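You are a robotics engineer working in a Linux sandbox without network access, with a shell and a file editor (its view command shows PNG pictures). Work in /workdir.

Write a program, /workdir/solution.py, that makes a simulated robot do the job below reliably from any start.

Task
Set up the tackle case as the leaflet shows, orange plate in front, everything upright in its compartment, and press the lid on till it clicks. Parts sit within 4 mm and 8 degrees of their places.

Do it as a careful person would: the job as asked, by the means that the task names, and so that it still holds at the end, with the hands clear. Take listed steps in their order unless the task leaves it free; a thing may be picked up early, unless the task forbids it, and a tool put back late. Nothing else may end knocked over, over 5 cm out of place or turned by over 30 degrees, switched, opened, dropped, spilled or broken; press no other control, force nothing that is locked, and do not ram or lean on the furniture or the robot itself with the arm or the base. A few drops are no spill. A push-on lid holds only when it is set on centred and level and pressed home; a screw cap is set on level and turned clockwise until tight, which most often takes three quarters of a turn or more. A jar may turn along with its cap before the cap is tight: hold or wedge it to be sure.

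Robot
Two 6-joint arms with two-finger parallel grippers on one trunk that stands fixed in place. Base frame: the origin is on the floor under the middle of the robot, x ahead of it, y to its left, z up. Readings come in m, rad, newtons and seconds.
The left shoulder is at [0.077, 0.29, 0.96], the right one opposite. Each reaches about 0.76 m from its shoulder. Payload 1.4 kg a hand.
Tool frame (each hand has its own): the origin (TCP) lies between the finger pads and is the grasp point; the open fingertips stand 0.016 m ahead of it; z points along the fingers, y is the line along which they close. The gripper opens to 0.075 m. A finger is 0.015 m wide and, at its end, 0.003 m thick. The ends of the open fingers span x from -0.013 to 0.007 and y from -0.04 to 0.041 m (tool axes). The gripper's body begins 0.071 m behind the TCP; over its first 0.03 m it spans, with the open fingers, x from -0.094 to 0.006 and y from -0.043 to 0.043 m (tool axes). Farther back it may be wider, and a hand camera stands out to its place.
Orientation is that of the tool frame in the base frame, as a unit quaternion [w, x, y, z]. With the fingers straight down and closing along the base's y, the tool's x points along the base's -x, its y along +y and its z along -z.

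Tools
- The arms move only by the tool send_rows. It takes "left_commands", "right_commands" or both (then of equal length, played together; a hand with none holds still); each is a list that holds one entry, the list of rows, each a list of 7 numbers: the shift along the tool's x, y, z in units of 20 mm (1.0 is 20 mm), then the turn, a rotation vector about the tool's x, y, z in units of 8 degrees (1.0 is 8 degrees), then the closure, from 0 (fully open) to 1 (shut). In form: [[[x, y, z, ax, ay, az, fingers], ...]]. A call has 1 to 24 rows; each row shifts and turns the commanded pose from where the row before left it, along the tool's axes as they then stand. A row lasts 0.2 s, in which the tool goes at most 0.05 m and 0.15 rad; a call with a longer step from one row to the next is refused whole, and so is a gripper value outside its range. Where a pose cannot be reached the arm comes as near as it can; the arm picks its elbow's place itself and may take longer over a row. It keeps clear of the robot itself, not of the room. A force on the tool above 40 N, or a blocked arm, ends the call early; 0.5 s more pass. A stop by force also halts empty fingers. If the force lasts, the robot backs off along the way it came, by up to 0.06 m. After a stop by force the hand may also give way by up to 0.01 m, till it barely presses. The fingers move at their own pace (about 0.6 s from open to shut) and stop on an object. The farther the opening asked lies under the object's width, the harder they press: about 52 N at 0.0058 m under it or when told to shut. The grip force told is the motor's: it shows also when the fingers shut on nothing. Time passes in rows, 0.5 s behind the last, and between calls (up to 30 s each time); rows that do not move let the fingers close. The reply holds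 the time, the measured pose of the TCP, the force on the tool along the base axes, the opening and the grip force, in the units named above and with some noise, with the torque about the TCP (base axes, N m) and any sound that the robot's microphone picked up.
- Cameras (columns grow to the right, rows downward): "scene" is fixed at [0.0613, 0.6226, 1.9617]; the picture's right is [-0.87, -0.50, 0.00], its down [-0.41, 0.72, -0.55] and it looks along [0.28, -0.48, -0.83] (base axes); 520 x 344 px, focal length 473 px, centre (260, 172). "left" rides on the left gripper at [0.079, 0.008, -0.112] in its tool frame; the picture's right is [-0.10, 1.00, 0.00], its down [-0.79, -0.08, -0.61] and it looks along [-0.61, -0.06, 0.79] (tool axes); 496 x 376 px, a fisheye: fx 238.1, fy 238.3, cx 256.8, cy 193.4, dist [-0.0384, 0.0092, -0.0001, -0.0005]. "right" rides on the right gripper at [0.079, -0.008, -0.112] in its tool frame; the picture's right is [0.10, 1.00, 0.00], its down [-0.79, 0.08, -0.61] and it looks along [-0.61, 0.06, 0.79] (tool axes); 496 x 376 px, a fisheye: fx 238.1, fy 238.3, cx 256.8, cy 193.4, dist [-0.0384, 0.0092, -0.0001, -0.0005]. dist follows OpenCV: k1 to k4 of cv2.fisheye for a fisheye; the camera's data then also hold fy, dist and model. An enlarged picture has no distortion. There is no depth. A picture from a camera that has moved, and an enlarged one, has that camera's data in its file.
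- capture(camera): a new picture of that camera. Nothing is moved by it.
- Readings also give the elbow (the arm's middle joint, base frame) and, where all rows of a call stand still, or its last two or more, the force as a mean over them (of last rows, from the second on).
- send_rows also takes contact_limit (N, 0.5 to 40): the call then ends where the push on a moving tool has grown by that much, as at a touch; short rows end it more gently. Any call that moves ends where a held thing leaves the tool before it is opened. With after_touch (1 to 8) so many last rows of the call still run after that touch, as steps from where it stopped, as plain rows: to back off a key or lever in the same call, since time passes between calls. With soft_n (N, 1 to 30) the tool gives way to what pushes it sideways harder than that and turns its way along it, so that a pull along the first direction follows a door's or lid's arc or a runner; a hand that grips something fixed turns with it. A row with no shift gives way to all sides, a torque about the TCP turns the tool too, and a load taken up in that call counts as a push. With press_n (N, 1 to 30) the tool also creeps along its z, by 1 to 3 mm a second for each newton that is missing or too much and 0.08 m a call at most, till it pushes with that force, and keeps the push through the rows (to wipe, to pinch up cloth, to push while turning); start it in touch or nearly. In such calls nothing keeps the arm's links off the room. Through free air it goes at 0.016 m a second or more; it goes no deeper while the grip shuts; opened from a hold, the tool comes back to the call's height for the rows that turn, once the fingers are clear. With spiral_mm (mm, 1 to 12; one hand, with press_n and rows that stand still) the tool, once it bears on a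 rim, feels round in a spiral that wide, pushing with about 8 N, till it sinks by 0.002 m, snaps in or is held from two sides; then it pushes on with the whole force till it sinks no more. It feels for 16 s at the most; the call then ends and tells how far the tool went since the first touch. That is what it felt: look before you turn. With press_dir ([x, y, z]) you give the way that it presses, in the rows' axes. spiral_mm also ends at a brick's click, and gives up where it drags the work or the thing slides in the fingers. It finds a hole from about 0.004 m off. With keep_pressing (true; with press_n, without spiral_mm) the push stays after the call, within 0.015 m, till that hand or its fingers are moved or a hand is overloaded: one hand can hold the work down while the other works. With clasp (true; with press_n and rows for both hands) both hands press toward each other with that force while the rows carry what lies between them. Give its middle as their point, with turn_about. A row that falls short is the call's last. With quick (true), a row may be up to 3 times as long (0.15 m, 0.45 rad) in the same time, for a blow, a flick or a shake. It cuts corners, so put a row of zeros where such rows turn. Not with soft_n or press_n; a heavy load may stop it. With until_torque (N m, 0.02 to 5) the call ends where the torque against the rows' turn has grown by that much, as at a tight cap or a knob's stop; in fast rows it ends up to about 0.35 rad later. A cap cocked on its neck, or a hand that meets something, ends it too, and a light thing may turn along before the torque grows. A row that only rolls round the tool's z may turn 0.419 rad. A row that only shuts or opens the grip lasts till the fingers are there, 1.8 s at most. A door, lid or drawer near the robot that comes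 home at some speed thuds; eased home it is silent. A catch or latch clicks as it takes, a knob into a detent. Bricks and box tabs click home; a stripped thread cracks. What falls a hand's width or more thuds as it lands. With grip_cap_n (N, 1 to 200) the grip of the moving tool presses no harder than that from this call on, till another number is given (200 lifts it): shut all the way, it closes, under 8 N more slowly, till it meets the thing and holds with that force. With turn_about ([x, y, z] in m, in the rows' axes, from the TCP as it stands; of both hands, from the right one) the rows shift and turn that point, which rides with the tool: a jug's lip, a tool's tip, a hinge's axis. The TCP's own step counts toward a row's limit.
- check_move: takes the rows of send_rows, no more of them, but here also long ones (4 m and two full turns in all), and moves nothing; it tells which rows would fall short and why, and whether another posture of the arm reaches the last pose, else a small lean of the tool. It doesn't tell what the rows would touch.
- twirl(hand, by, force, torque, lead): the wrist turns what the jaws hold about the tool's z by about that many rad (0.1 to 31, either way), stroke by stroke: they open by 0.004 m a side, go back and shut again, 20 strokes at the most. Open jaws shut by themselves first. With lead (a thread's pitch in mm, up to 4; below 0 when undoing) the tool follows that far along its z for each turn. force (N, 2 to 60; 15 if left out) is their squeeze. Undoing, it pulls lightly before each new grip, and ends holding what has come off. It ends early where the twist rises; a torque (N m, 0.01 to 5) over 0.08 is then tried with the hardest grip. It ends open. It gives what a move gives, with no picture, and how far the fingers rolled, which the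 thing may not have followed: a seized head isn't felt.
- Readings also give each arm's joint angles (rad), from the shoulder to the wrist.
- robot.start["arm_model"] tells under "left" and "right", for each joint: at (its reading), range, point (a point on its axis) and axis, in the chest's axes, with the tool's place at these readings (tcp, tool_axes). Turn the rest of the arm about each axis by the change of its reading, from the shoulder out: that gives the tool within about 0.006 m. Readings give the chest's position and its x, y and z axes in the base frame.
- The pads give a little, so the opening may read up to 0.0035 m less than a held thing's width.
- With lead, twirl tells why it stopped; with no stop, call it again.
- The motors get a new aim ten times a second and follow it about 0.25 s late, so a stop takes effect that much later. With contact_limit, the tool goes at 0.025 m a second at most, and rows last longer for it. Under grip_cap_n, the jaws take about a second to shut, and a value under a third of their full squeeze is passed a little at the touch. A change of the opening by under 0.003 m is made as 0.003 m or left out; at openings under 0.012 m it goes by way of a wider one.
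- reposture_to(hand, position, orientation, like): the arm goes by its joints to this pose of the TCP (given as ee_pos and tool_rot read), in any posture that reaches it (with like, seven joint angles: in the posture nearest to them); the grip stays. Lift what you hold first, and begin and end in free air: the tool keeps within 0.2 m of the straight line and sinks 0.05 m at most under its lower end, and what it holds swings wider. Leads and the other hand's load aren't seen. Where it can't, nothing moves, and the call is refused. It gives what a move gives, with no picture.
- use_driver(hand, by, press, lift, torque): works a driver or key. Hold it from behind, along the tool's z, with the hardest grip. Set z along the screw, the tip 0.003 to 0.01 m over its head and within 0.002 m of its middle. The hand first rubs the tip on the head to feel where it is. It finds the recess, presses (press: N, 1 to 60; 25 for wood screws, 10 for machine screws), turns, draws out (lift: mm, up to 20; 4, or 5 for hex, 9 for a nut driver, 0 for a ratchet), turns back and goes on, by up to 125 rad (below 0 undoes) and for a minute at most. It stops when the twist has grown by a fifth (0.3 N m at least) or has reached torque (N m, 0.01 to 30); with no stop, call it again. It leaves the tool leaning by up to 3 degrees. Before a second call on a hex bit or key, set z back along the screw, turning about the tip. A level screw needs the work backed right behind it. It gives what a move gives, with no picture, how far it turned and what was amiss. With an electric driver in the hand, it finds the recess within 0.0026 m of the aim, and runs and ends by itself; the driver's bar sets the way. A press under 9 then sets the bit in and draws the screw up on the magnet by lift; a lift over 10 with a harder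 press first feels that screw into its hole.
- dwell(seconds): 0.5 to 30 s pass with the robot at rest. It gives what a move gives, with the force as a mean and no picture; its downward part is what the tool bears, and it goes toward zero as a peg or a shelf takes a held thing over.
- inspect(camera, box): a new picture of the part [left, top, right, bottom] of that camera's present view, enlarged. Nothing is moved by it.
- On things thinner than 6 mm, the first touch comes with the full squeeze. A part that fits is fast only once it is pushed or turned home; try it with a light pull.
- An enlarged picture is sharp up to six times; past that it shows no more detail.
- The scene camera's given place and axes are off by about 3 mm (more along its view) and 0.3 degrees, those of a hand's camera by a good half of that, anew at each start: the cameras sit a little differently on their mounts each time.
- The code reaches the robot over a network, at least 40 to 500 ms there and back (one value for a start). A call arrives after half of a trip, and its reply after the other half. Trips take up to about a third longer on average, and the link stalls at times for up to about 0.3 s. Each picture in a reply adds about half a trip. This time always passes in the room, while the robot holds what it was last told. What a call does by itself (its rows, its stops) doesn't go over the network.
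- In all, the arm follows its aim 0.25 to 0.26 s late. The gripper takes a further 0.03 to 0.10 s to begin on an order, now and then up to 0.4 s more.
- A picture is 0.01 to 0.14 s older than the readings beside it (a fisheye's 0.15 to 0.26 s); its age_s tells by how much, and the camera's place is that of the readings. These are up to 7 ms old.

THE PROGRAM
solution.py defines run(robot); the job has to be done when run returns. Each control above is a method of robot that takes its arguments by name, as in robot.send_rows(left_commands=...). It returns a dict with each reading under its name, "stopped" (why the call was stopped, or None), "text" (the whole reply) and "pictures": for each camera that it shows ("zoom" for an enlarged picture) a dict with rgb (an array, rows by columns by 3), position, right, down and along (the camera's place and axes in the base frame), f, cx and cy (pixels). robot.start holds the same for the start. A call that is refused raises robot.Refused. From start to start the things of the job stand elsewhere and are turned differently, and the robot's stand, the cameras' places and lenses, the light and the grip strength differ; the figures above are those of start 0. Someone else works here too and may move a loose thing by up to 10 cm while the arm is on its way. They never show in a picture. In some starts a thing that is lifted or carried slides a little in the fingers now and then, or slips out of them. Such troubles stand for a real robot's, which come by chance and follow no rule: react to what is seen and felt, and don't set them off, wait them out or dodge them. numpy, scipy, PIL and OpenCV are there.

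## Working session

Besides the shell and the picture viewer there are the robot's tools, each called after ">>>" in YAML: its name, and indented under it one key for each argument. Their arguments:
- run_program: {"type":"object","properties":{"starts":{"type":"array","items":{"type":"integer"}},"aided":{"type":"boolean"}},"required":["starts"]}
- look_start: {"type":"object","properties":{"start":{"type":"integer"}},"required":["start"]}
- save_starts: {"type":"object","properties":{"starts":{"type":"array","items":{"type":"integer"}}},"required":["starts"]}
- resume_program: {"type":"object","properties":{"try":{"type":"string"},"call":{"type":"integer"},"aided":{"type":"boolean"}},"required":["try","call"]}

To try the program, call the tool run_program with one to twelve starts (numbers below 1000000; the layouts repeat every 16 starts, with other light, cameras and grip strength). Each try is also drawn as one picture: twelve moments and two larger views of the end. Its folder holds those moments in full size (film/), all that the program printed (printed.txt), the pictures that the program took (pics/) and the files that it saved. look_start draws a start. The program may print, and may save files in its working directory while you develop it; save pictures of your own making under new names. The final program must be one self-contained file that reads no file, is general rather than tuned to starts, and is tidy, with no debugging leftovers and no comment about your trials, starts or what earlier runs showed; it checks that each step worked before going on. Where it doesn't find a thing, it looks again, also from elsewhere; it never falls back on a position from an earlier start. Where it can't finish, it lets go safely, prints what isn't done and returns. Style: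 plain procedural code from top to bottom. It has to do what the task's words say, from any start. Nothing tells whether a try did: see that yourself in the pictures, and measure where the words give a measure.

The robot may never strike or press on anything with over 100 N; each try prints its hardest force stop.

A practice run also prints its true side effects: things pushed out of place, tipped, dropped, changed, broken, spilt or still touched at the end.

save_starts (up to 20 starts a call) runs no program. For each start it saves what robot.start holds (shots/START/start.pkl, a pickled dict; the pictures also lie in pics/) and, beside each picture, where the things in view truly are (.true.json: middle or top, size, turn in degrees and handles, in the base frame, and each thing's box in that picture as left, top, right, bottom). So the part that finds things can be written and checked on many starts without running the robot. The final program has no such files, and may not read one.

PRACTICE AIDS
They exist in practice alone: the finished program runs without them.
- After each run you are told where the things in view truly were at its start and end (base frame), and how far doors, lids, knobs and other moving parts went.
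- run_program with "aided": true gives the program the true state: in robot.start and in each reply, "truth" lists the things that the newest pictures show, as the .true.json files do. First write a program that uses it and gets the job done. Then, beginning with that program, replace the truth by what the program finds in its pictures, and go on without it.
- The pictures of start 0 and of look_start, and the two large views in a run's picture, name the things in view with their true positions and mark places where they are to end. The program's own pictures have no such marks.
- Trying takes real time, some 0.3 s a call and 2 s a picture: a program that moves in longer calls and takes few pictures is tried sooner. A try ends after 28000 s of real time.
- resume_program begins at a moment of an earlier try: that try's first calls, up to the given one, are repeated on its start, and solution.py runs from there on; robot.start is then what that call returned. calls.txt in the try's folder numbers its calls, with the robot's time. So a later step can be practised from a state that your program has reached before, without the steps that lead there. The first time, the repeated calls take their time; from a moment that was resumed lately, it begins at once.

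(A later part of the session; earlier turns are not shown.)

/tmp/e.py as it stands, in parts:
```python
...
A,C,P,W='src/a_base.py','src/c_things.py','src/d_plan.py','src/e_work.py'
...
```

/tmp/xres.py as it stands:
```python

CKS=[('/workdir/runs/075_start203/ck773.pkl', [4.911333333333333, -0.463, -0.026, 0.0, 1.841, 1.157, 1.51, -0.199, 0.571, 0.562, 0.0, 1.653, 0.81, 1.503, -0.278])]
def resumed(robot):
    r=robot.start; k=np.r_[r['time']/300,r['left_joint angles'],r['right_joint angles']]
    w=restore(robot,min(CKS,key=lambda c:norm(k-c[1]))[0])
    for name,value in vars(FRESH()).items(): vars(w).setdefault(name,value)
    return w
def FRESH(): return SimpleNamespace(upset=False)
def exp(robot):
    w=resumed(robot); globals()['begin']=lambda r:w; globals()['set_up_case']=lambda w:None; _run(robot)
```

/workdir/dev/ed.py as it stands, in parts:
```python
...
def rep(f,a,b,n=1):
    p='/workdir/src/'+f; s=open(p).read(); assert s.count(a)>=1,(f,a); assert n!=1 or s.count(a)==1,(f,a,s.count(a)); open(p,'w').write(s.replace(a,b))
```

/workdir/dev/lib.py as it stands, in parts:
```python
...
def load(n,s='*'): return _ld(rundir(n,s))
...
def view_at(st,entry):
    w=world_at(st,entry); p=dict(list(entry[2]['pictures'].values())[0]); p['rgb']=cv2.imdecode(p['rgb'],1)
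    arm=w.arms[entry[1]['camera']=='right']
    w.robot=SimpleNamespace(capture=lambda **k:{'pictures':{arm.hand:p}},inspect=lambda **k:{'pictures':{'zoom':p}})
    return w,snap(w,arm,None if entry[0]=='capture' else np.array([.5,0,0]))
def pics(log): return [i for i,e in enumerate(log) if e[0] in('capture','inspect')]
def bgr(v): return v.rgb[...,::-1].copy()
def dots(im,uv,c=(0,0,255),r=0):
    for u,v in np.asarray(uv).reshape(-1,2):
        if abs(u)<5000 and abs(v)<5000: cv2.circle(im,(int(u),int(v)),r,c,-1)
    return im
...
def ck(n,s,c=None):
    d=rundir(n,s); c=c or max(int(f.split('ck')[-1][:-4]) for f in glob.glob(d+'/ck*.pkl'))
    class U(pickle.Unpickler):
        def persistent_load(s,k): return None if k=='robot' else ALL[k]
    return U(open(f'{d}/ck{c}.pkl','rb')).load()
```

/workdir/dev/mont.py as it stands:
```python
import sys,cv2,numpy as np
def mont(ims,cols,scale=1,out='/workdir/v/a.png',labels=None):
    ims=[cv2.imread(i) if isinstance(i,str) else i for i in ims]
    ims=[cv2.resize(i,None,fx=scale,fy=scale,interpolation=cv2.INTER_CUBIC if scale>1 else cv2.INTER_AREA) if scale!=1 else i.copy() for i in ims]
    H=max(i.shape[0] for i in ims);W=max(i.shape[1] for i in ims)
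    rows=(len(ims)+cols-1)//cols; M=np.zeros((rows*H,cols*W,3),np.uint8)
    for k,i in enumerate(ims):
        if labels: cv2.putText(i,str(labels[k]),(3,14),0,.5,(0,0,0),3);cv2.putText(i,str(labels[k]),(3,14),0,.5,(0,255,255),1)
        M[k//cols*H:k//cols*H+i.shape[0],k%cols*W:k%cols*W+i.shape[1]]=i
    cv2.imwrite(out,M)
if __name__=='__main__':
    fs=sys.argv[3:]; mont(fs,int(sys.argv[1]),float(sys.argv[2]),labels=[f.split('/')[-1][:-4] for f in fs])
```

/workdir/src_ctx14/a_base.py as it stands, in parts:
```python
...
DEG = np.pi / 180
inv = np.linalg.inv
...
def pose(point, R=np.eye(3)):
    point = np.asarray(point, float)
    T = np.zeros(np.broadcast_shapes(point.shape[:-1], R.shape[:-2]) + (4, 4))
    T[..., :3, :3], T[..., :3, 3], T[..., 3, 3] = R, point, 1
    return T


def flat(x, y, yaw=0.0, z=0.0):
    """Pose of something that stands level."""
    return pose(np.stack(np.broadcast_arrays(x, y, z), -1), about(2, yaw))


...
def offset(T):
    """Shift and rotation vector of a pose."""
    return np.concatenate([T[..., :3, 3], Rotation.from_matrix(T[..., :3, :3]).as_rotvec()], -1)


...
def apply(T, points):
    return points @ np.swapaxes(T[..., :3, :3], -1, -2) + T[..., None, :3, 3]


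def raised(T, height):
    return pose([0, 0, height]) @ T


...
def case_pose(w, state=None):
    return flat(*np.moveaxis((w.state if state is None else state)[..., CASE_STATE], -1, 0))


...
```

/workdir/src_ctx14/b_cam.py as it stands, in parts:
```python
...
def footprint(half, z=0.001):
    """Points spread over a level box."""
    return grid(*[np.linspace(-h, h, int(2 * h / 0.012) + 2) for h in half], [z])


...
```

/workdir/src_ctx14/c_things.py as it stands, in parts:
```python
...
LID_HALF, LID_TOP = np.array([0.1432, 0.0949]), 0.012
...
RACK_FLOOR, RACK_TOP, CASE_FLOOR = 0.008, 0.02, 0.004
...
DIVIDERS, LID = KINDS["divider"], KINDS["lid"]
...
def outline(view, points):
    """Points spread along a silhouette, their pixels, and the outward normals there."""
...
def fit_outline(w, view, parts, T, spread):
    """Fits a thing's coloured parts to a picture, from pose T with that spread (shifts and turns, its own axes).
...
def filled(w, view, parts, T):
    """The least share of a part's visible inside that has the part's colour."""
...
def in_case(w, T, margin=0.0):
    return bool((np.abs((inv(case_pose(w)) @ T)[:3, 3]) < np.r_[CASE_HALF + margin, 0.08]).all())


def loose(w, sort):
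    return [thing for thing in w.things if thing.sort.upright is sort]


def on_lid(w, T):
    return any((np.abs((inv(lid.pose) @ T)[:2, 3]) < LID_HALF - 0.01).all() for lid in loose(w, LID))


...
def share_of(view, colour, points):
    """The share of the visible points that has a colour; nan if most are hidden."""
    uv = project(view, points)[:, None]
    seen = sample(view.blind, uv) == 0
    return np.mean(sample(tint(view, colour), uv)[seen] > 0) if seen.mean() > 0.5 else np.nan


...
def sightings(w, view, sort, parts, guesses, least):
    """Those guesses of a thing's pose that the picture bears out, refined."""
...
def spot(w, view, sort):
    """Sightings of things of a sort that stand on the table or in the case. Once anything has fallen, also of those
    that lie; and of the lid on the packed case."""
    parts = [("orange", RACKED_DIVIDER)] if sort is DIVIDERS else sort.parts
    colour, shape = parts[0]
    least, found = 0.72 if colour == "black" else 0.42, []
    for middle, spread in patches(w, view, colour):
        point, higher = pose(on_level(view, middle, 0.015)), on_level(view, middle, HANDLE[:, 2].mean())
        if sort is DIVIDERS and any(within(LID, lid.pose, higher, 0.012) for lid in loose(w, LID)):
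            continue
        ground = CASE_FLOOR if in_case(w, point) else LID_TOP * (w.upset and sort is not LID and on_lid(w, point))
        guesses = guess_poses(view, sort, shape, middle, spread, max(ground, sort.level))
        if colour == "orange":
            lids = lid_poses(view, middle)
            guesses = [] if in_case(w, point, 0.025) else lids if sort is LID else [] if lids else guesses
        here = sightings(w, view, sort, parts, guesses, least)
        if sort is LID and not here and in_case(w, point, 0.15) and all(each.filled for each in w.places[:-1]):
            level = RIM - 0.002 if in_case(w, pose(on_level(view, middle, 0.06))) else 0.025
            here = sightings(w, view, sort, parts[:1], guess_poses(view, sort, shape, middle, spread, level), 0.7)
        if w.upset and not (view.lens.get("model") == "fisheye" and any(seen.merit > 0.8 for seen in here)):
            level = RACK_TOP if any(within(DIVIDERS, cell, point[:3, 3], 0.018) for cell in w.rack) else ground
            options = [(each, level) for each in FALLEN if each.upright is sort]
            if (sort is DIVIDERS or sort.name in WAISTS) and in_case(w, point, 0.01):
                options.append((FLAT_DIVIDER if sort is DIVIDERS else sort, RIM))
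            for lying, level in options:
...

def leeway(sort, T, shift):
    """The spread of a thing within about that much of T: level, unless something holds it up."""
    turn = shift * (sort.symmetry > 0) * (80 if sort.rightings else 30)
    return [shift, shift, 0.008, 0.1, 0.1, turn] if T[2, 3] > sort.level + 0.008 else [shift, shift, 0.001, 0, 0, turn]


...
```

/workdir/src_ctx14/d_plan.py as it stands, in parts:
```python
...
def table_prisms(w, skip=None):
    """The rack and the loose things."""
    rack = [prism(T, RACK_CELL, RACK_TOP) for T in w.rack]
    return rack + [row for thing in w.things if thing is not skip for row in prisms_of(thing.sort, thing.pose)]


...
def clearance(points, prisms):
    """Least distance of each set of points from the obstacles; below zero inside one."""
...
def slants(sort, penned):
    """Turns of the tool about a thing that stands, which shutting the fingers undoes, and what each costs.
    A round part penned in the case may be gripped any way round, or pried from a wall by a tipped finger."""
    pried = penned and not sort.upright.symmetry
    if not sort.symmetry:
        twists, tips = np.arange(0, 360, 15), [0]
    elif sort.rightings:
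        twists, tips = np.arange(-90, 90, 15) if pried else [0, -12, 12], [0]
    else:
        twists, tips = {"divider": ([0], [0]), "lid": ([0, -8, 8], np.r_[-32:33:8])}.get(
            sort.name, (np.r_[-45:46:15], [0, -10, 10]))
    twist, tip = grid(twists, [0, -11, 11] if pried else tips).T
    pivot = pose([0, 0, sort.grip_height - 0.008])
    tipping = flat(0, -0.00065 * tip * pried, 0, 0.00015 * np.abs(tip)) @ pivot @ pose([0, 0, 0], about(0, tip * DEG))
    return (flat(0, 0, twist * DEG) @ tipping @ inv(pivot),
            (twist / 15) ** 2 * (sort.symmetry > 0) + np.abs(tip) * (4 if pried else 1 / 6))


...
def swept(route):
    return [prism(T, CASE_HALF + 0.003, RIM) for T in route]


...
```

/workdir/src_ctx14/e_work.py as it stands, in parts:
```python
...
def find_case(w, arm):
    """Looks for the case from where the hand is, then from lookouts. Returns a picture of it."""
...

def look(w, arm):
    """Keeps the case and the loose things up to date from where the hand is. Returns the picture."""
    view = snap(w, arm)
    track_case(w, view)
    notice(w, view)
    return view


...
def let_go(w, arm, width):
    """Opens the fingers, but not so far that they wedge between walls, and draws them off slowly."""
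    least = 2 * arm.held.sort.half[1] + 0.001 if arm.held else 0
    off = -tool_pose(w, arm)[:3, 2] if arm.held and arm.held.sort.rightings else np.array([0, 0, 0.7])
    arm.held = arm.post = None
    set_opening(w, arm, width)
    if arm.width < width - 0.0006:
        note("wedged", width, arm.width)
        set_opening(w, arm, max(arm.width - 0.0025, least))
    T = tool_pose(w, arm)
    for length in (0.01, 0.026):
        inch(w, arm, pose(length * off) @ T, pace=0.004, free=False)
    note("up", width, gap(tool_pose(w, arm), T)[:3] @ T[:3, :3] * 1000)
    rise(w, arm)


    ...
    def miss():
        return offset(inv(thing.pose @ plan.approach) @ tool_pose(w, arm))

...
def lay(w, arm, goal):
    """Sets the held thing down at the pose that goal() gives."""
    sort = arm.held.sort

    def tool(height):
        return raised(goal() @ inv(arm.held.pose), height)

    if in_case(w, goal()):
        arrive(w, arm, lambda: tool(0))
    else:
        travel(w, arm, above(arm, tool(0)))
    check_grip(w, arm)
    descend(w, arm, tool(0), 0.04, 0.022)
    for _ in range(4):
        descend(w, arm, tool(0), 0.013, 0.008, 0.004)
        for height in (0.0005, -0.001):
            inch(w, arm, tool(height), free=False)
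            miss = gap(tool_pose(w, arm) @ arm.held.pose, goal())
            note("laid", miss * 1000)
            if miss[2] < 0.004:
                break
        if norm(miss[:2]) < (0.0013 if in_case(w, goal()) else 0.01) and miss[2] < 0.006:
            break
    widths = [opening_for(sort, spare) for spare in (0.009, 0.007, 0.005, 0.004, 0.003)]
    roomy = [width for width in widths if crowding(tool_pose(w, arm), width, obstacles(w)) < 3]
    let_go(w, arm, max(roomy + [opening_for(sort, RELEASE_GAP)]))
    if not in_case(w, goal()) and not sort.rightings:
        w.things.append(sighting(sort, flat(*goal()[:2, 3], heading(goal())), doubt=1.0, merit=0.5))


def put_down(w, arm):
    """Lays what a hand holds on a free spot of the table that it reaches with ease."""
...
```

```bash
cd /workdir/dev; cat ed.py; python3 - <<'E'
from ed import *
rep('e_work.py','''    """Opens the fingers, but not so far that they wedge between walls, and draws them off slowly."""
    least = 2 * arm.held.sort.half[1] + 0.001 if arm.held else 0
''','''    """Opens the fingers off their load, but not so far that they wedge between walls, and draws them off slowly."""
    least, width = (arm.width + 0.002, max(width, arm.width + 0.004)) if arm.held else (0, width)
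''')
rep('e_work.py','''        look(w, arm)
        if clearance(apply(goal, footprint(plan.sort.extent)), table_prisms(w)) < 0.008:
            put_down(w, arm)
''','''        if share_of(look(w, arm), "grey", apply(goal, footprint(plan.sort.extent + 0.008))) > 0.3:
            find_case(w, arm)
        if clearance(apply(goal, footprint(plan.sort.extent)), table_prisms(w) + swept([case_pose(w)])) < 0.008:
            put_down(w, arm)
''')
rep('e_work.py','''            break
    widths = [opening_for''','''            break
    w.upset |= miss[2] > 0.01
    widths = [opening_for''')
rep('d_plan.py','''    A round part penned in the case may be gripped any way round, or pried from a wall by a tipped finger."""''',
'''    A round part may be gripped any way round; in the case, a tipped finger may pry it from a wall."""''')
rep('d_plan.py','''        twists, tips = np.arange(-90, 90, 15) if pried else [0, -12, 12], [0]
''','''        twists, tips = [0, -12, 12] if sort.upright.symmetry else np.arange(-90, 90, 15), [0]
''')
rep('c_things.py','''        here = sightings(w, view, sort, parts, guesses, least)
        if sort is LID and not here''','''        if sort is LID and w.upset:
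            guesses += [raised(T, RACK_TOP / 2) for T in guesses if any(covers(T, cell, 0.02) for cell in w.rack)]
        here = sightings(w, view, sort, parts, guesses, least)
        if sort is LID and not here''')
rep('c_things.py','''def on_lid(w, T):
    return any((np.abs((inv(lid.pose) @ T)[:2, 3]) < LID_HALF - 0.01).all() for lid in loose(w, LID))
''','''def covers(lid_pose, T, margin):
    return bool((np.abs((inv(lid_pose) @ T)[:2, 3]) < LID_HALF + margin).all())
''')
rep('c_things.py','''        ground = CASE_FLOOR if in_case(w, point) else LID_TOP * (w.upset and sort is not LID and on_lid(w, point))
''','''        on_lid = w.upset and sort is not LID and any(covers(lid.pose, point, -0.01) for lid in loose(w, LID))
        ground = CASE_FLOOR if in_case(w, point) else LID_TOP * on_lid
''')
E
grep -n "on_lid" ../src/*.py; cat mid.py; cat mk.sh; cat x_one.py
```

```text
def sub(f,a,b,c=1):
    f='/workdir/'+f; s=open(f).read(); assert a in s,(f,a); open(f,'w').write(s.replace(a,b,c))
def between(f,a,b,new):
    f='/workdir/'+f; s=open(f).read(); i=s.index(a); j=s.index(b,i+1) if b else len(s); open(f,'w').write(s[:i]+new+s[j:])
def rep(f,a,b,n=1):
    p='/workdir/src/'+f; s=open(p).read(); assert s.count(a)>=1,(f,a); assert n!=1 or s.count(a)==1,(f,a,s.count(a)); open(p,'w').write(s.replace(a,b))
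../src/c_things.py:328:        on_lid = w.upset and sort is not LID and any(covers(lid.pose, point, -0.01) for lid in loose(w, LID))
../src/c_things.py:329:        ground = CASE_FLOOR if in_case(w, point) else LID_TOP * on_lid
# mid.py run start call [code] -> solution.py resuming in the middle of a step (world from the last checkpoint + log)
from lib import *; import os
n,s,c=sys.argv[1:4]; c=int(c); d=rundir(n,s); st,log=load(n,s)
ck=max(k for k in (int(f.split('ck')[-1][:-4]) for f in glob.glob(d+'/ck*.pkl')) if k<=c)
p=max(i for i in pics(log) if i<c); e=log[p]
pickle.dump(dict(state=log[c][3]['state'] if c<len(log) else log[-1][3]['state'],spread=e[3]['spread'],world=pickle.loads(e[2]['world']),arms=log[c-1][3]['arms']),open(f'{d}/mid{c}.pk','wb'))
open('/tmp/xres.py','w').write(f'''
def exp(robot):
    w=restore(robot,{d+f'/ck{ck}.pkl'!r}); robot.base={c}; m=pickle.load(open({d+f'/mid{c}.pk'!r},'rb'))
    w.state,w.spread=m['state'],m['spread']
    for a,x in zip(w.arms,m['arms']): a.__dict__.update(x); a.in_step=False; a.held=a.post=None
    w.things=[sighting(ALL[n],T,1e-3,.9) for n,T in m['world']['things']]
    take_readings(w,robot.start)
    for a in w.arms: a.aim=a.q
    left,right=w.arms
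    {sys.argv[4] if len(sys.argv)>4 else 'pass'}
    globals()['begin']=lambda r:w; globals()['set_up_case']=lambda w:None; _run(robot)
''')
os.system('/workdir/dev/mk.sh /tmp/xres.py '+' '.join(sys.argv[5:]))
#!/bin/sh
cd /workdir; cat src/[a-z]_*.py dev/hooks.py "$@" > solution.py; python3 -c "import ast;ast.parse(open('solution.py').read())"
_pack=pack
def pack(w,t):
    _pack(w,t); raise Unfinished('test over')
```

```bash
cd /workdir/dev; python3 - <<'E'
from lib import *
st,log=load(85,255); W=ck(85,255)
print([c[:2,3].round(3) for c in W.rack])
for i in [i for i in pics(log) if 1016<i<1045]:
    w,v=view_at(st,log[i]); w.rack=W.rack; w.upset=True
    if log[i][0]=='capture':
        for s in spot(w,v,LID):
            print(i,log[i][0],offset(s.pose).round(3),round(s.merit,2)); last=s.pose
    else:
        T,a,iv=fit_outline(w,v,LID.parts,last,leeway(LID,last,.004)); print(i,'zoom',offset(T).round(3),a,iv, T[:3,2].round(3))
E
```

```text
[array([ 0.356, -0.317]), array([ 0.351, -0.353]), array([ 0.344, -0.388]), array([ 0.333, -0.491]), array([ 0.346, -0.42 ]), array([ 0.341, -0.456])]
1025 capture [ 0.486 -0.39   0.     0.     0.     1.623] 0.74
1030 zoom [ 0.479 -0.391 -0.001  0.     0.     1.612] 0.4247787610619469 0.7793103448275862 [0. 0. 1.]
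1035 capture [ 0.486 -0.391  0.     0.     0.     1.622] 0.76
1040 zoom [ 0.479 -0.39  -0.     0.     0.     1.615] 0.40869565217391307 0.7876712328767124 [0. 0. 1.]
```

```bash
cd /workdir/dev; python3 - <<'E'
from lib import *
st,log=load(85,255); W=ck(85,255); ims=[]
for i in [i for i in pics(log) if 1016<i<1032]:
    w,v=view_at(st,log[i]); w.rack=W.rack; w.upset=True; im=bgr(v)
    T=flat(0.486,-0.39,1.623)
    T2,a,iv=fit_outline(w,v,LID.parts,raised(T,0.01),leeway(LID,raised(T,.01),.005)); print(i,log[i][0],T2[:3,3],T2[:3,2],a,iv,filled(w,v,LID.parts,T2))
    for _,sh in LID.parts: dots(im,outline(v,apply(T2,sh))[1],r=1)
    ims.append(im)
mont(ims,2,1.2)
E
```

```text
1019 capture [ 0.476 -0.384  0.008] [0.093 0.003 0.996] 0.9848484848484849 0.8979591836734694 0.6756756756756757
1021 capture [ 0.476 -0.385  0.007] [0.097 0.001 0.995] 0.9787234042553191 0.9724137931034482 0.6701388888888888
1023 capture [ 0.482 -0.389  0.001] [0.107 0.008 0.994] 0.9523809523809523 0.14482758620689656 0.5
1025 capture [ 0.48  -0.388  0.004] [ 0.098 -0.001  0.995] 1.0 0.6462585034013606 1.0
1029 capture [ 0.476 -0.387  0.009] [ 0.103 -0.004  0.995] 0.9910714285714286 0.7724137931034483 0.9965753424657534
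1030 inspect [ 0.476 -0.387  0.01 ] [0.106 0.002 0.994] 1.0 0.7724137931034483 0.9763513513513513
```

View /workdir/v/a.png

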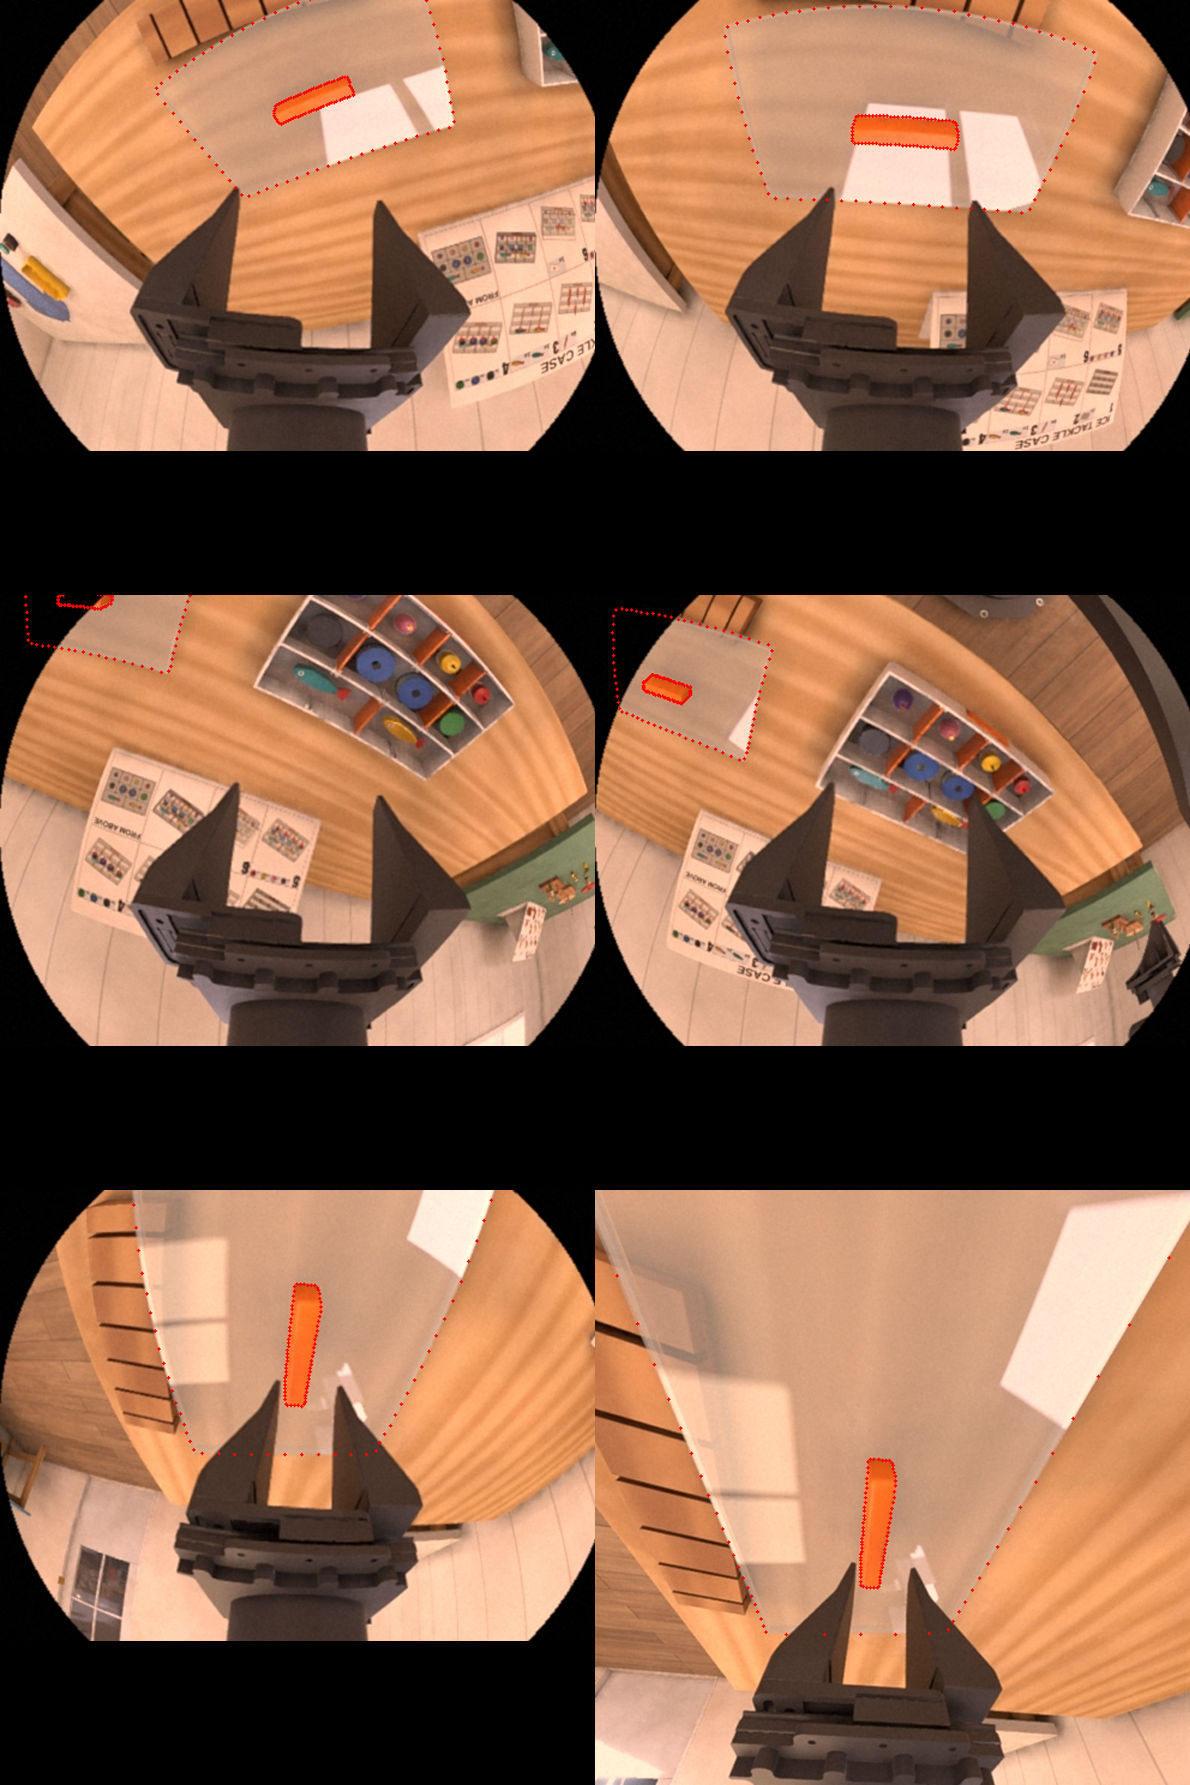

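```bash
cd /workdir/dev; cp ../src_ctx14/c_things.py ../src/c_things.py; python3 - <<'E'
from ed import *
rep('c_things.py','''        here = sightings(w, view, sort, parts, guesses, least)
        if sort is LID and not here''','''        here = sightings(w, view, sort, parts, guesses, least)
        if sort is LID and w.upset:
            propped = sightings(w, view, sort, parts, [raised(T, RACK_TOP / 2) for T in guesses], least)
            here = [seen for seen in propped if not is_level(sort, seen.pose)] or here
        if sort is LID and not here''')
rep('c_things.py','''def leeway(sort, T, shift):''','''def is_level(sort, T):
    return T[2, 3] < sort.level + 0.008 and T[2, 2] > np.cos(3 * DEG)


def leeway(sort, T, shift):''')
rep('c_things.py','''    return [shift, shift, 0.008, 0.1, 0.1, turn] if T[2, 3] > sort.level + 0.008 else [shift, shift, 0.001, 0, 0, turn]''',
'''    return [shift, shift, 0.001, 0, 0, turn] if is_level(sort, T) else [shift, shift, 0.008, 0.1, 0.1, turn]''')
E
cat > q16.py <<'E'
from lib import *
for n,s in ((85,255),(85,250),(85,251),(84,238)):
  st,log=load(n,s); res=[]
  for i in [i for i in pics(log) if log[i][0]=='capture'][(-60 if s==255 else 0):][:(70 if s!=255 else 99)]:
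    w,v=view_at(st,log[i]); w.upset=True
    for x in spot(w,v,LID): res.append((i,round(x.pose[2,3],3),round(np.arccos(x.pose[2,2])/DEG,1),round(x.merit,2)))
  print(s,[tuple(float(a) for a in r) for r in res][:24])
E
python3 q16.py
```

```text
255 [(1079.0, 0.009, 6.0, 0.96), (1085.0, 0.005, 5.8, 0.98), (1089.0, 0.009, 5.9, 1.0), (1095.0, 0.005, 5.7, 1.0), (1099.0, 0.009, 6.0, 1.0), (1105.0, 0.005, 5.7, 0.99), (1109.0, 0.009, 5.9, 0.99), (1115.0, 0.005, 5.8, 1.0), (1119.0, 0.009, 5.9, 0.99), (1124.0, 0.01, 6.0, 0.95), (1130.0, 0.005, 5.8, 1.0), (1134.0, 0.009, 5.9, 0.97), (1140.0, 0.004, 5.8, 0.99), (1144.0, 0.009, 6.0, 0.99), (1150.0, 0.004, 5.7, 0.98), (1154.0, 0.009, 6.0, 1.0), (1160.0, 0.005, 5.8, 1.0), (1164.0, 0.009, 6.0, 0.99), (1170.0, 0.005, 5.7, 0.99), (1174.0, 0.009, 5.9, 0.99), (1178.0, 0.009, 6.0, 0.99), (1184.0, 0.005, 5.9, 1.0), (1188.0, 0.01, 5.9, 0.99), (1194.0, 0.004, 5.8, 0.99)]
250 [(10.0, -0.001, 0.0, 0.84), (12.0, -0.001, 0.0, 0.75), (17.0, -0.001, 0.0, 0.76), (18.0, -0.001, 0.0, 0.77), (22.0, -0.0, 0.0, 0.92), (26.0, -0.0, 0.0, 0.79), (28.0, -0.001, 0.0, 0.93), (30.0, -0.001, 0.0, 0.82), (32.0, -0.0, 0.0, 0.89), (34.0, -0.0, 0.0, 0.84), (36.0, -0.0, 0.0, 0.9)]
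251 [(5.0, 0.002, 3.5, 0.74), (6.0, 0.001, 4.0, 0.62), (12.0, -0.0, 0.0, 0.66), (22.0, -0.0, 0.0, 0.66), (34.0, -0.001, 0.0, 0.93), (36.0, -0.001, 0.0, 0.68), (38.0, -0.0, 0.0, 0.7), (50.0, -0.001, 0.0, 0.85), (55.0, 0.005, 6.9, 0.71), (79.0, 0.0, 0.0, 0.57), (143.0, -0.001, 0.0, 0.86), (149.0, -0.002, 0.0, 0.75), (151.0, -0.002, 0.0, 0.81), (154.0, -0.001, nan, 0.85), (165.0, -0.001, 0.0, 0.92), (178.0, 0.0, 0.0, 0.95), (200.0, -0.001, 5.3, 0.78), (273.0, -0.001, 0.0, 0.83), (306.0, -0.001, 0.0, 0.96), (316.0, -0.001, 0.0, 0.97), (326.0, -0.001, 0.0, 0.97), (361.0, -0.002, 0.0, 0.98)]
238 [(5.0, 0.001, 0.0, 0.53), (6.0, 0.001, 0.0, 0.62), (12.0, -0.0, 0.0, 0.66), (22.0, -0.0, 0.0, 0.7), (34.0, -0.001, 0.0, 0.98), (36.0, -0.0, 0.0, 0.89), (38.0, 0.0, 0.0, 0.74), (50.0, -0.001, 0.0, 0.79), (150.0, -0.001, 0.0, 0.99), (163.0, -0.0, 0.0, 0.94), (166.0, 0.006, 3.4, 0.82), (177.0, -0.001, 0.0, 1.0), (190.0, -0.001, 0.0, 0.96), (290.0, -0.001, 0.0, 0.67), (294.0, -0.001, 0.0, 0.97), (327.0, -0.0, nan, 0.87), (362.0, -0.001, 0.0, 0.96), (395.0, -0.001, 0.0, 0.96)]/workdir/dev/q16.py:6: RuntimeWarning: invalid value encountered in arccos
  for x in spot(w,v,LID): res.append((i,round(x.pose[2,3],3),round(np.arccos(x.pose[2,2])/DEG,1),round(x.merit,2)))
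```

```bash
cd /workdir/dev; python3 - <<'E'
from ed import *
rep('c_things.py','''for T in guesses], least)
            here = [seen''','''for T in guesses], 0.85)
            here = [seen''')
E
python3 mid.py 85 255 1021 "w.upset=True" && tail -12 ../solution.py | cut -c1-150
```

```text
    o=offset(inv(G)@flat(*t['centre'][:2],t['yaw']*DEG)); return np.r_[o[:2]*1000,o[5]/DEG*(target.sort.symmetry>0),t['tilt']].round(1)

def exp(robot):
    w=restore(robot,'/workdir/runs/085_start255/ck963.pkl'); robot.base=1021; m=pickle.load(open('/workdir/runs/085_start255/mid1021.pk','rb'))
    w.state,w.spread=m['state'],m['spread']
    for a,x in zip(w.arms,m['arms']): a.__dict__.update(x); a.in_step=False; a.held=a.post=None
    w.things=[sighting(ALL[n],T,1e-3,.9) for n,T in m['world']['things']]
    take_readings(w,robot.start)
    for a in w.arms: a.aim=a.q
    left,right=w.arms
    w.upset=True
    globals()['begin']=lambda r:w; globals()['set_up_case']=lambda w:None; _run(robot)
```

>>> resume_program:
  try: "085_start255"
  call: 1021

```text
start 255: the program ran to its end; ended at 2070 s after 80 calls; force stops 0; side effects: none; picture: runs/086_start255/film.png
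truly, at the start (base frame, m): tackle case middle [0.558, -0.118, 0.761], turned -85.0 degrees; divider middle [0.367, -0.313, 0.766], turned -97.0 degrees; divider middle [0.362, -0.348, 0.766], turned -97.0 degrees; divider middle [0.358, -0.384, 0.766], turned -97.0 degrees; divider middle [0.353, -0.42, 0.766], turned -97.0 degrees; divider middle [0.348, -0.456, 0.766], turned -97.0 degrees; divider middle [0.344, -0.491, 0.766], turned -97.0 degrees; gold jigging lure middle [0.659, 0.107, 0.748], turned 151.0 degrees; teal jigging lure middle [0.63, 0.18, 0.748], turned 155.0 degrees; green bait pot middle [0.401, 0.015, 0.752], turned -95.0 degrees; blue line spool middle [0.425, 0.246, 0.749], turned -105.0 degrees; blue line spool middle [0.387, -0.175, 0.749], turned 11.0 degrees; black bait pot middle [0.567, 0.322, 0.752], turned 74.0 degrees; red bobber middle [0.342, -0.236, 0.757], turned 3.0 degrees; yellow bobber middle [0.328, 0.235, 0.757], turned 51.0 degrees; pink depth weight middle [0.527, 0.238, 0.755], turned 15.0 degrees
truly, at the end (base frame, m): tackle case middle [0.433, 0.02, 0.761], turned -90.0 degrees; divider middle [0.373, -0.049, 0.762], turned -90.0 degrees; divider middle [0.435, -0.048, 0.762], turned -90.0 degrees; divider middle [0.374, 0.089, 0.762], turned -90.0 degrees; divider middle [0.436, 0.088, 0.762], turned -90.0 degrees; divider middle [0.374, 0.02, 0.762], turned -90.0 degrees; divider middle [0.496, 0.02, 0.762], turned -90.0 degrees; gold jigging lure middle [0.495, 0.089, 0.752], turned -90.0 degrees; teal jigging lure middle [0.495, -0.05, 0.752], turned -91.0 degrees; green bait pot middle [0.435, 0.124, 0.756], turned -20.0 degrees; blue line spool middle [0.436, 0.052, 0.753], turned -60.0 degrees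; blue line spool middle [0.436, -0.012, 0.753], turned -8.0 degrees; black bait pot middle [0.433, -0.083, 0.756], turned 134.0 degrees; red bobber middle [0.373, 0.123, 0.761], turned 77.0 degrees; yellow bobber middle [0.374, 0.055, 0.761], turned 157.0 degrees; pink depth weight middle [0.373, -0.015, 0.759], turned -31.0 degrees
```

```bash
cd /workdir/dev; cat ../runs/086_start255/printed.txt; tail -22 ../runs/086_start255/notes.txt | cut -c1-150; python3 mid.py 85 253 1028 "w.upset=True"
```

```text
31 measure 0.98 1 0.97
31 in place yellow bobber [-0.5  1.   0.6  0.  -0.  -0. ] None
35 measure 0.99 1 0.95
35 in place pink weight [-1.6 -0.9 -0.4  0.  -0.   0. ] None
38 measure 0.78 1 0.95
38 in place purple weight [-1.   0.  -0.4 -0.  -0.   0. ] None
42 pack lid ('right', array([ 0.48 , -0.388]), np.float64(0.0), 15)
47 measure 0.99 0.77 0.81
50 measure 0.99 0.77 1
53 sunk [ 0.8 -0.4  1.1  2.4  7.3 -1.4]
54 width 0.0137
60 measure 0.86 0.49 0.89
60 grip [ 0.3 -0.5 -6.2 -0.2 -0.3  0.8]
65 over [-1.4 -1.6 12.7 -5.7  5.1 -2.4]
67 over [ 0.3 -0.1 14.1 -0.3 -1.1 -2.3]
68 lid [-0.  -0.8  5.9  1.6 -5.1 -2.4]
69 lid [-0.4 -0.3  0.3 -1.3 -2.7 -0.9]
70 pressed [-0.3  1.1 -2.7  0.  -4.3 -1.1]
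70 TEXT heard: snap
71 pressed [-0.7  1.4 -6.3 -1.4 -3.  -0.9]
75 up 0.034 [-5.2 -2.8 -2.8]
78 CK 1099
```

>>> resume_program:
  try: "085_start253"
  call: 1028

```text
start 253: the program ran to its end; ended at 2269 s after 274 calls; force stops 2, the hardest at 40 N; side effects: none; picture: runs/087_start253/film.png
truly, at the start (base frame, m): tackle case middle [0.596, -0.195, 0.761], turned 85.0 degrees; divider middle [0.42, -0.348, 0.766], turned -93.0 degrees; divider middle [0.418, -0.384, 0.766], turned -93.0 degrees; divider middle [0.415, -0.42, 0.766], turned -93.0 degrees; divider middle [0.413, -0.456, 0.766], turned -93.0 degrees; divider middle [0.411, -0.492, 0.766], turned -93.0 degrees; divider middle [0.409, -0.528, 0.766], turned -93.0 degrees; gold jigging lure middle [0.438, 0.152, 0.748], turned 131.0 degrees; teal jigging lure middle [0.404, 0.059, 0.748], turned -156.0 degrees; green bait pot middle [0.44, -0.162, 0.752], turned -62.0 degrees; blue line spool middle [0.624, 0.066, 0.749], turned -9.0 degrees; blue line spool middle [0.365, -0.67, 0.749], turned -163.0 degrees; black bait pot middle [0.521, 0.191, 0.752], turned -5.0 degrees; red bobber middle [0.42, -0.031, 0.757], turned 126.0 degrees; yellow bobber middle [0.71, 0.124, 0.757], turned -49.0 degrees; pink depth weight middle [0.59, 0.216, 0.755], turned -12.0 degrees
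truly, at the end (base frame, m): tackle case middle [0.431, -0.011, 0.761], turned -88.0 degrees; divider middle [0.494, -0.009, 0.762], turned -88.0 degrees; divider middle [0.374, -0.081, 0.762], turned -88.0 degrees; divider middle [0.37, 0.055, 0.762], turned -88.0 degrees; divider middle [0.372, -0.013, 0.762], turned -88.0 degrees; divider middle [0.431, 0.057, 0.762], turned -88.0 degrees; divider middle [0.435, -0.08, 0.762], turned -88.0 degrees; gold jigging lure middle [0.491, 0.058, 0.752], turned -88.0 degrees; teal jigging lure middle [0.495, -0.079, 0.752], turned -88.0 degrees; green bait pot middle [0.429, 0.094, 0.756], turned -15.0 degrees; blue line spool middle [0.432, 0.021, 0.753], turned 23.0 degrees; blue line spool middle [0.434, -0.043, 0.753], turned -116.0 degrees; black bait pot middle [0.435, -0.115, 0.756], turned 26.0 degrees; red bobber middle [0.368, 0.091, 0.761], turned -158.0 degrees; yellow bobber middle [0.371, 0.021, 0.761], turned 43.0 degrees; pink depth weight middle [0.373, -0.048, 0.759], turned 51.0 degrees
```

```bash
cd /workdir/dev; cat ../runs/087_start253/printed.txt; cat ../runs/087_start253/notes.txt | grep -v -E "measure|laid|in place" | cut -c1-170 | head -90
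```

```text
0 CK 1028
5 closer [('purple weight at 116, 0', np.float64(0.86))]
5 right purple weight at 116, 0 [0.621 0.218] -100 None
5 right purple weight at 116, 0 [0.621 0.218] -100 ('left', array([0.381, 0.22 ]), np.float64(7.2), 54)
10 right purple weight at 116, 0 [0.629 0.219] -116 None
10 right purple weight at 116, 0 [0.629 0.219] -116 ('left', array([0.381, 0.22 ]), np.float64(11.7), 54)
17 right purple weight at 116, 0 [0.625 0.222] -107 None
17 right purple weight at 116, 0 [0.625 0.222] -107 ('left', array([0.42 , 0.216]), np.float64(19.5), 54)
17 right purple weight at 116, 0 [0.625 0.222] -107 ('left', array([0.523, 0.229]), np.float64(8.0), 26)
23 right purple weight at 116, 0 [0.623 0.216] -118 None
23 right purple weight at 116, 0 [0.623 0.216] -118 ('left', array([0.42 , 0.216]), np.float64(10.0), 50)
31 right purple weight at 116, 0 [0.63  0.222] -116 None
31 right purple weight at 116, 0 [0.63  0.222] -116 ('left', array([0.42 , 0.246]), np.float64(9.1), 54)
48 closer [('purple weight at 116, 0', np.float64(0.78))]
48 right purple weight at 116, 0 [0.62  0.217] 125 None
48 right purple weight at 116, 0 [0.62  0.217] 125 ('left', array([0.381, 0.22 ]), np.float64(3.0), 54)
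52 right purple weight at 116, 0 [0.623 0.219] 111 None
52 right purple weight at 116, 0 [0.623 0.219] 111 ('left', array([0.381, 0.22 ]), np.float64(2.9), 54)
62 closer [('purple weight at 116, 0', np.float64(0.59))]
62 right purple weight at 116, 0 [0.619 0.216] 120 None
62 right purple weight at 116, 0 [0.619 0.216] 120 ('left', array([0.42 , 0.276]), np.float64(3.6), 54)
66 right purple weight at 116, 0 [0.623 0.219] 109 None
66 right purple weight at 116, 0 [0.623 0.219] 109 ('left', array([0.42 , 0.276]), np.float64(3.4), 54)
76 closer [('purple weight at 116, 0', np.float64(0.71))]
76 right purple weight at 116, 0 [0.62  0.216] 126 None
76 right purple weight at 116, 0 [0.62  0.216] 126 ('left', array([0.381, 0.22 ]), np.float64(3.8), 54)
80 right purple weight at 116, 0 [0.623 0.215] 102 None
80 right purple weight at 116, 0 [0.623 0.215] 102 ('left', array([0.39 , 0.216]), np.float64(3.3), 54)
89 sunk [  10.6  -51.4    0.6  125.8  -43.4 -216.6]
89 right purple weight at 116, 0 [0.628 0.211] 97 None
89 right purple weight at 116, 0 [0.628 0.211] 97 ('left', array([0.39 , 0.216]), np.float64(4.4), 54)
102 closer [('purple weight at 116, 0', np.float64(0.94))]
102 right purple weight at 116, 0 [0.612 0.217] -100 None
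102 right purple weight at 116, 0 [0.612 0.217] -100 ('left', array([0.39 , 0.216]), np.float64(21.5), 54)
102 right purple weight at 116, 0 [0.612 0.217] -100 ('left', array([0.39 , 0.302]), np.float64(18.9), 46)
102 aside purple weight at 116, 0 [0.612 0.217] ('left', array([0.42 , 0.229]), np.float64(5.7))
112 sunk [-0.5 -1.   0.2  1.9 -6.1 -0.9]
113 width 0.0256
119 grip [-2.   2.7 -0.9  1.8 -2.3 67. ]
128 up 0.044 [ -3.1   3.1 -27.3]
134 closer [('purple weight at 116, 0', np.float64(0.87))]
134 right purple weight at 116, 0 [0.411 0.258] -132 None
134 right purple weight at 116, 0 [0.411 0.258] -132 ('left', array([0.381, 0.22 ]), np.float64(5.4), 54)
144 again [-1.2 -3.  -0.1  6.6 -4.4 -8.7]
146 sunk [-0.6  0.  -0.8 -0.3 -1.   1.6]
147 width 0.024
153 grip [ 0.128  0.281 -0.602  0.497  0.568  0.057]
162 up 0.044 [  0.6  -0.6 -26.6]
168 closer [('purple weight', np.float64(0.8))]
168 pack purple weight ('left', array([0.389, 0.234]), np.float64(1.1), 20)
178 sunk [ 0.3 -0.9 -0.   2.2  1.  -5.5]
179 width 0.0242
185 grip [ 0.4 -0.2 -1.1 -0.2  1.9 -2.2]
194 up 0.044 [ -5.8  -0.4 -16.4]
201 CK 1229
237 pack lid ('right', array([ 0.621, -0.547]), np.float64(4.2), 20)
249 sunk [ 0.1 -0.4 -1.6  0.8  1.7 -3.9]
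250 width 0.0192
257 grip [  1.5   0.4  -3.4  -0.1  -0.1 -12.3]
262 over [-1.9 -1.5 13.1 -5.5  6.4 -6.4]
264 over [ 0.9  0.6 16.2  1.1 -2.5 -6.3]
265 lid [-0.3 -0.5  7.1  3.  -6.8 -6.6]
266 lid [ 0.8 -1.1  2.4 -3.3 -8.4 -7.9]
266 TEXT heard: snap
267 pressed [  1.3  -0.7  -0.4   0.1 -12.5  -9.8]
271 up 0.034 [-5.3 -3.6 -5.5]
272 CK 1300
```

```bash
cd /workdir/dev; grep -n -E "STOP|TEXT" ../runs/087_start253/notes.txt | cut -c1-250; python3 - <<'E'
from lib import *
st,log=load(87,253)
for i in range(76,94):
    e=log[i]; r=e[2]; a=e[3]['arms'][0]
    print(i,e[0],list(e[1])[:2],a['q'].round(2),np.round(r.get('left_ft_force',[0]),0),str(r.get('stopped'))[:90])
E
```

```text
21:37 STOP stopped in row 1 (left hand): the force on the tool passed its limit at 40 N (the readings are from after the stop); the commanded pose is now the measured one
45:88 STOP stopped in row 6 (left hand): the force on the tool passed its limit at 40 N (the readings are from after the stop); the commanded pose is now the measured one
119:266 TEXT heard: snap
76 send_rows ['left_commands'] [-0.12  0.9   1.08  0.59  0.18  0.26] [1. 0. 0.] None
77 send_rows ['left_commands'] [-0.03  0.77  1.68 -0.19  0.53  0.41] [-1.  0.  0.] None
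78 capture ['camera'] [-0.03  0.77  1.68 -0.19  0.53  0.41] [0] None
79 inspect ['camera', 'box'] [-0.03  0.76  1.69 -0.19  0.53  0.41] [0] None
80 send_rows ['left_commands'] [-0.03  0.76  1.69 -0.19  0.53  0.41] [-8. -2.  1.] None
81 send_rows ['left_commands'] [0.05 1.17 0.78 0.91 0.94 1.29] [ 1.  1. -0.] None
82 capture ['camera'] [0.05 1.17 0.79 0.91 0.94 1.29] [0] None
83 inspect ['camera', 'box'] [0.05 1.16 0.8  0.9  0.94 1.29] [0] None
84 send_rows ['left_commands'] [0.05 1.16 0.8  0.9  0.94 1.29] [-6. -1.  4.] None
85 send_rows ['left_commands'] [0.07 1.46 0.41 1.32 1.   1.52] [7. 3. 4.] None
86 inspect ['camera', 'box'] [0.06 1.5  0.4  1.33 0.99 1.5 ] [0] None
87 send_rows ['left_commands'] [0.06 1.49 0.41 1.32 1.   1.5 ] [-26.   0.  10.] None
88 send_rows ['left_commands'] [0.06 1.48 0.42 1.3  0.99 1.44] [ 8.  1. -1.] stopped in row 6 (left hand): the force on the tool passed its limit at 40 N (the readings
89 send_rows ['left_commands'] [0.07 1.5  0.43 1.31 1.02 1.43] [ 8.  1. -2.] None
90 send_rows ['left_commands'] [0.07 1.42 0.46 1.36 1.01 1.44] [11.  2. -2.] None
91 reposture_to ['hand', 'position'] [0.07 1.23 0.64 1.38 1.01 1.44] [-6. -2.  0.] None
92 send_rows ['left_commands'] [0.07 1.23 0.63 1.38 1.01 1.44] [ 7.  2. -2.] None
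93 send_rows ['left_commands'] [0.03 1.03 1.1  0.52 0.88 1.01] [-8. -1.  1.] None
```

```bash
cd /workdir; dev/mk.sh; grep -c INJ solution.py; cat dev/sum.sh; cat dev/final.py
```

```text
0
#!/bin/sh
for d in /workdir/runs/$1_*; do echo "$(basename $d): snap $(grep -c 'heard: snap' $d/notes.txt) lidtries $(grep -c 'pack lid' $d/notes.txt) slips $(grep -c SLIP $d/notes.txt) aside $(grep -c ' aside ' $d/notes.txt) pull $(grep -c ' pull ' $d/notes.txt) packs $(grep -c ' pack ' $d/notes.txt) stops $(grep -c STOP $d/notes.txt) moved $(grep -c MOVED $d/notes.txt) heard: $(grep -o 'heard: .*' $d/notes.txt | sort | uniq -c | tr '\n' ' ')"; done
# builds the tidy solution.py
import glob,re,ast,sys
text='\n\n\n'.join(open(f).read().strip('\n') for f in sorted(glob.glob('/workdir/src/[a-z]_*.py')))+'\n'
text=''.join(l for l in text.splitlines(True) if not re.match(r'\s*(note|checkpoint)\(',l))
text=re.sub(r'\n{4,}','\n\n\n',text); text=re.sub(r'(# -{20,} [^\n]*)\n\n\n',r'\1\n\n',text)
tree=ast.parse(text)
open(sys.argv[1] if len(sys.argv)>1 else '/workdir/solution.py','w').write(text)
for i,l in enumerate(text.split('\n'),1):
    if len(l)>120: print('long',i,len(l),l.strip()[:70])
names=[n.id for n in ast.walk(tree) if isinstance(n,ast.Name) and isinstance(n.ctx,ast.Load)]
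for n in tree.body:
    if isinstance(n,(ast.FunctionDef,ast.ClassDef)) and n.name not in names and n.name!='run': print('unused',n.name)
    if isinstance(n,ast.Assign):
        for t in ast.walk(n):
            if isinstance(t,ast.Name) and isinstance(t.ctx,ast.Store) and t.id not in names: print('unused',t.id)
    if isinstance(n,ast.FunctionDef):
        used={x.id for x in ast.walk(n) if isinstance(x,ast.Name) and isinstance(x.ctx,ast.Load)}
        for x in ast.walk(n):
            if isinstance(x,ast.Name) and isinstance(x.ctx,ast.Store) and x.id not in used and x.id!='_': print('unused local',n.name,x.id)
        for a in n.args.args:
            if a.arg not in used: print('unused arg',n.name,a.arg)
```

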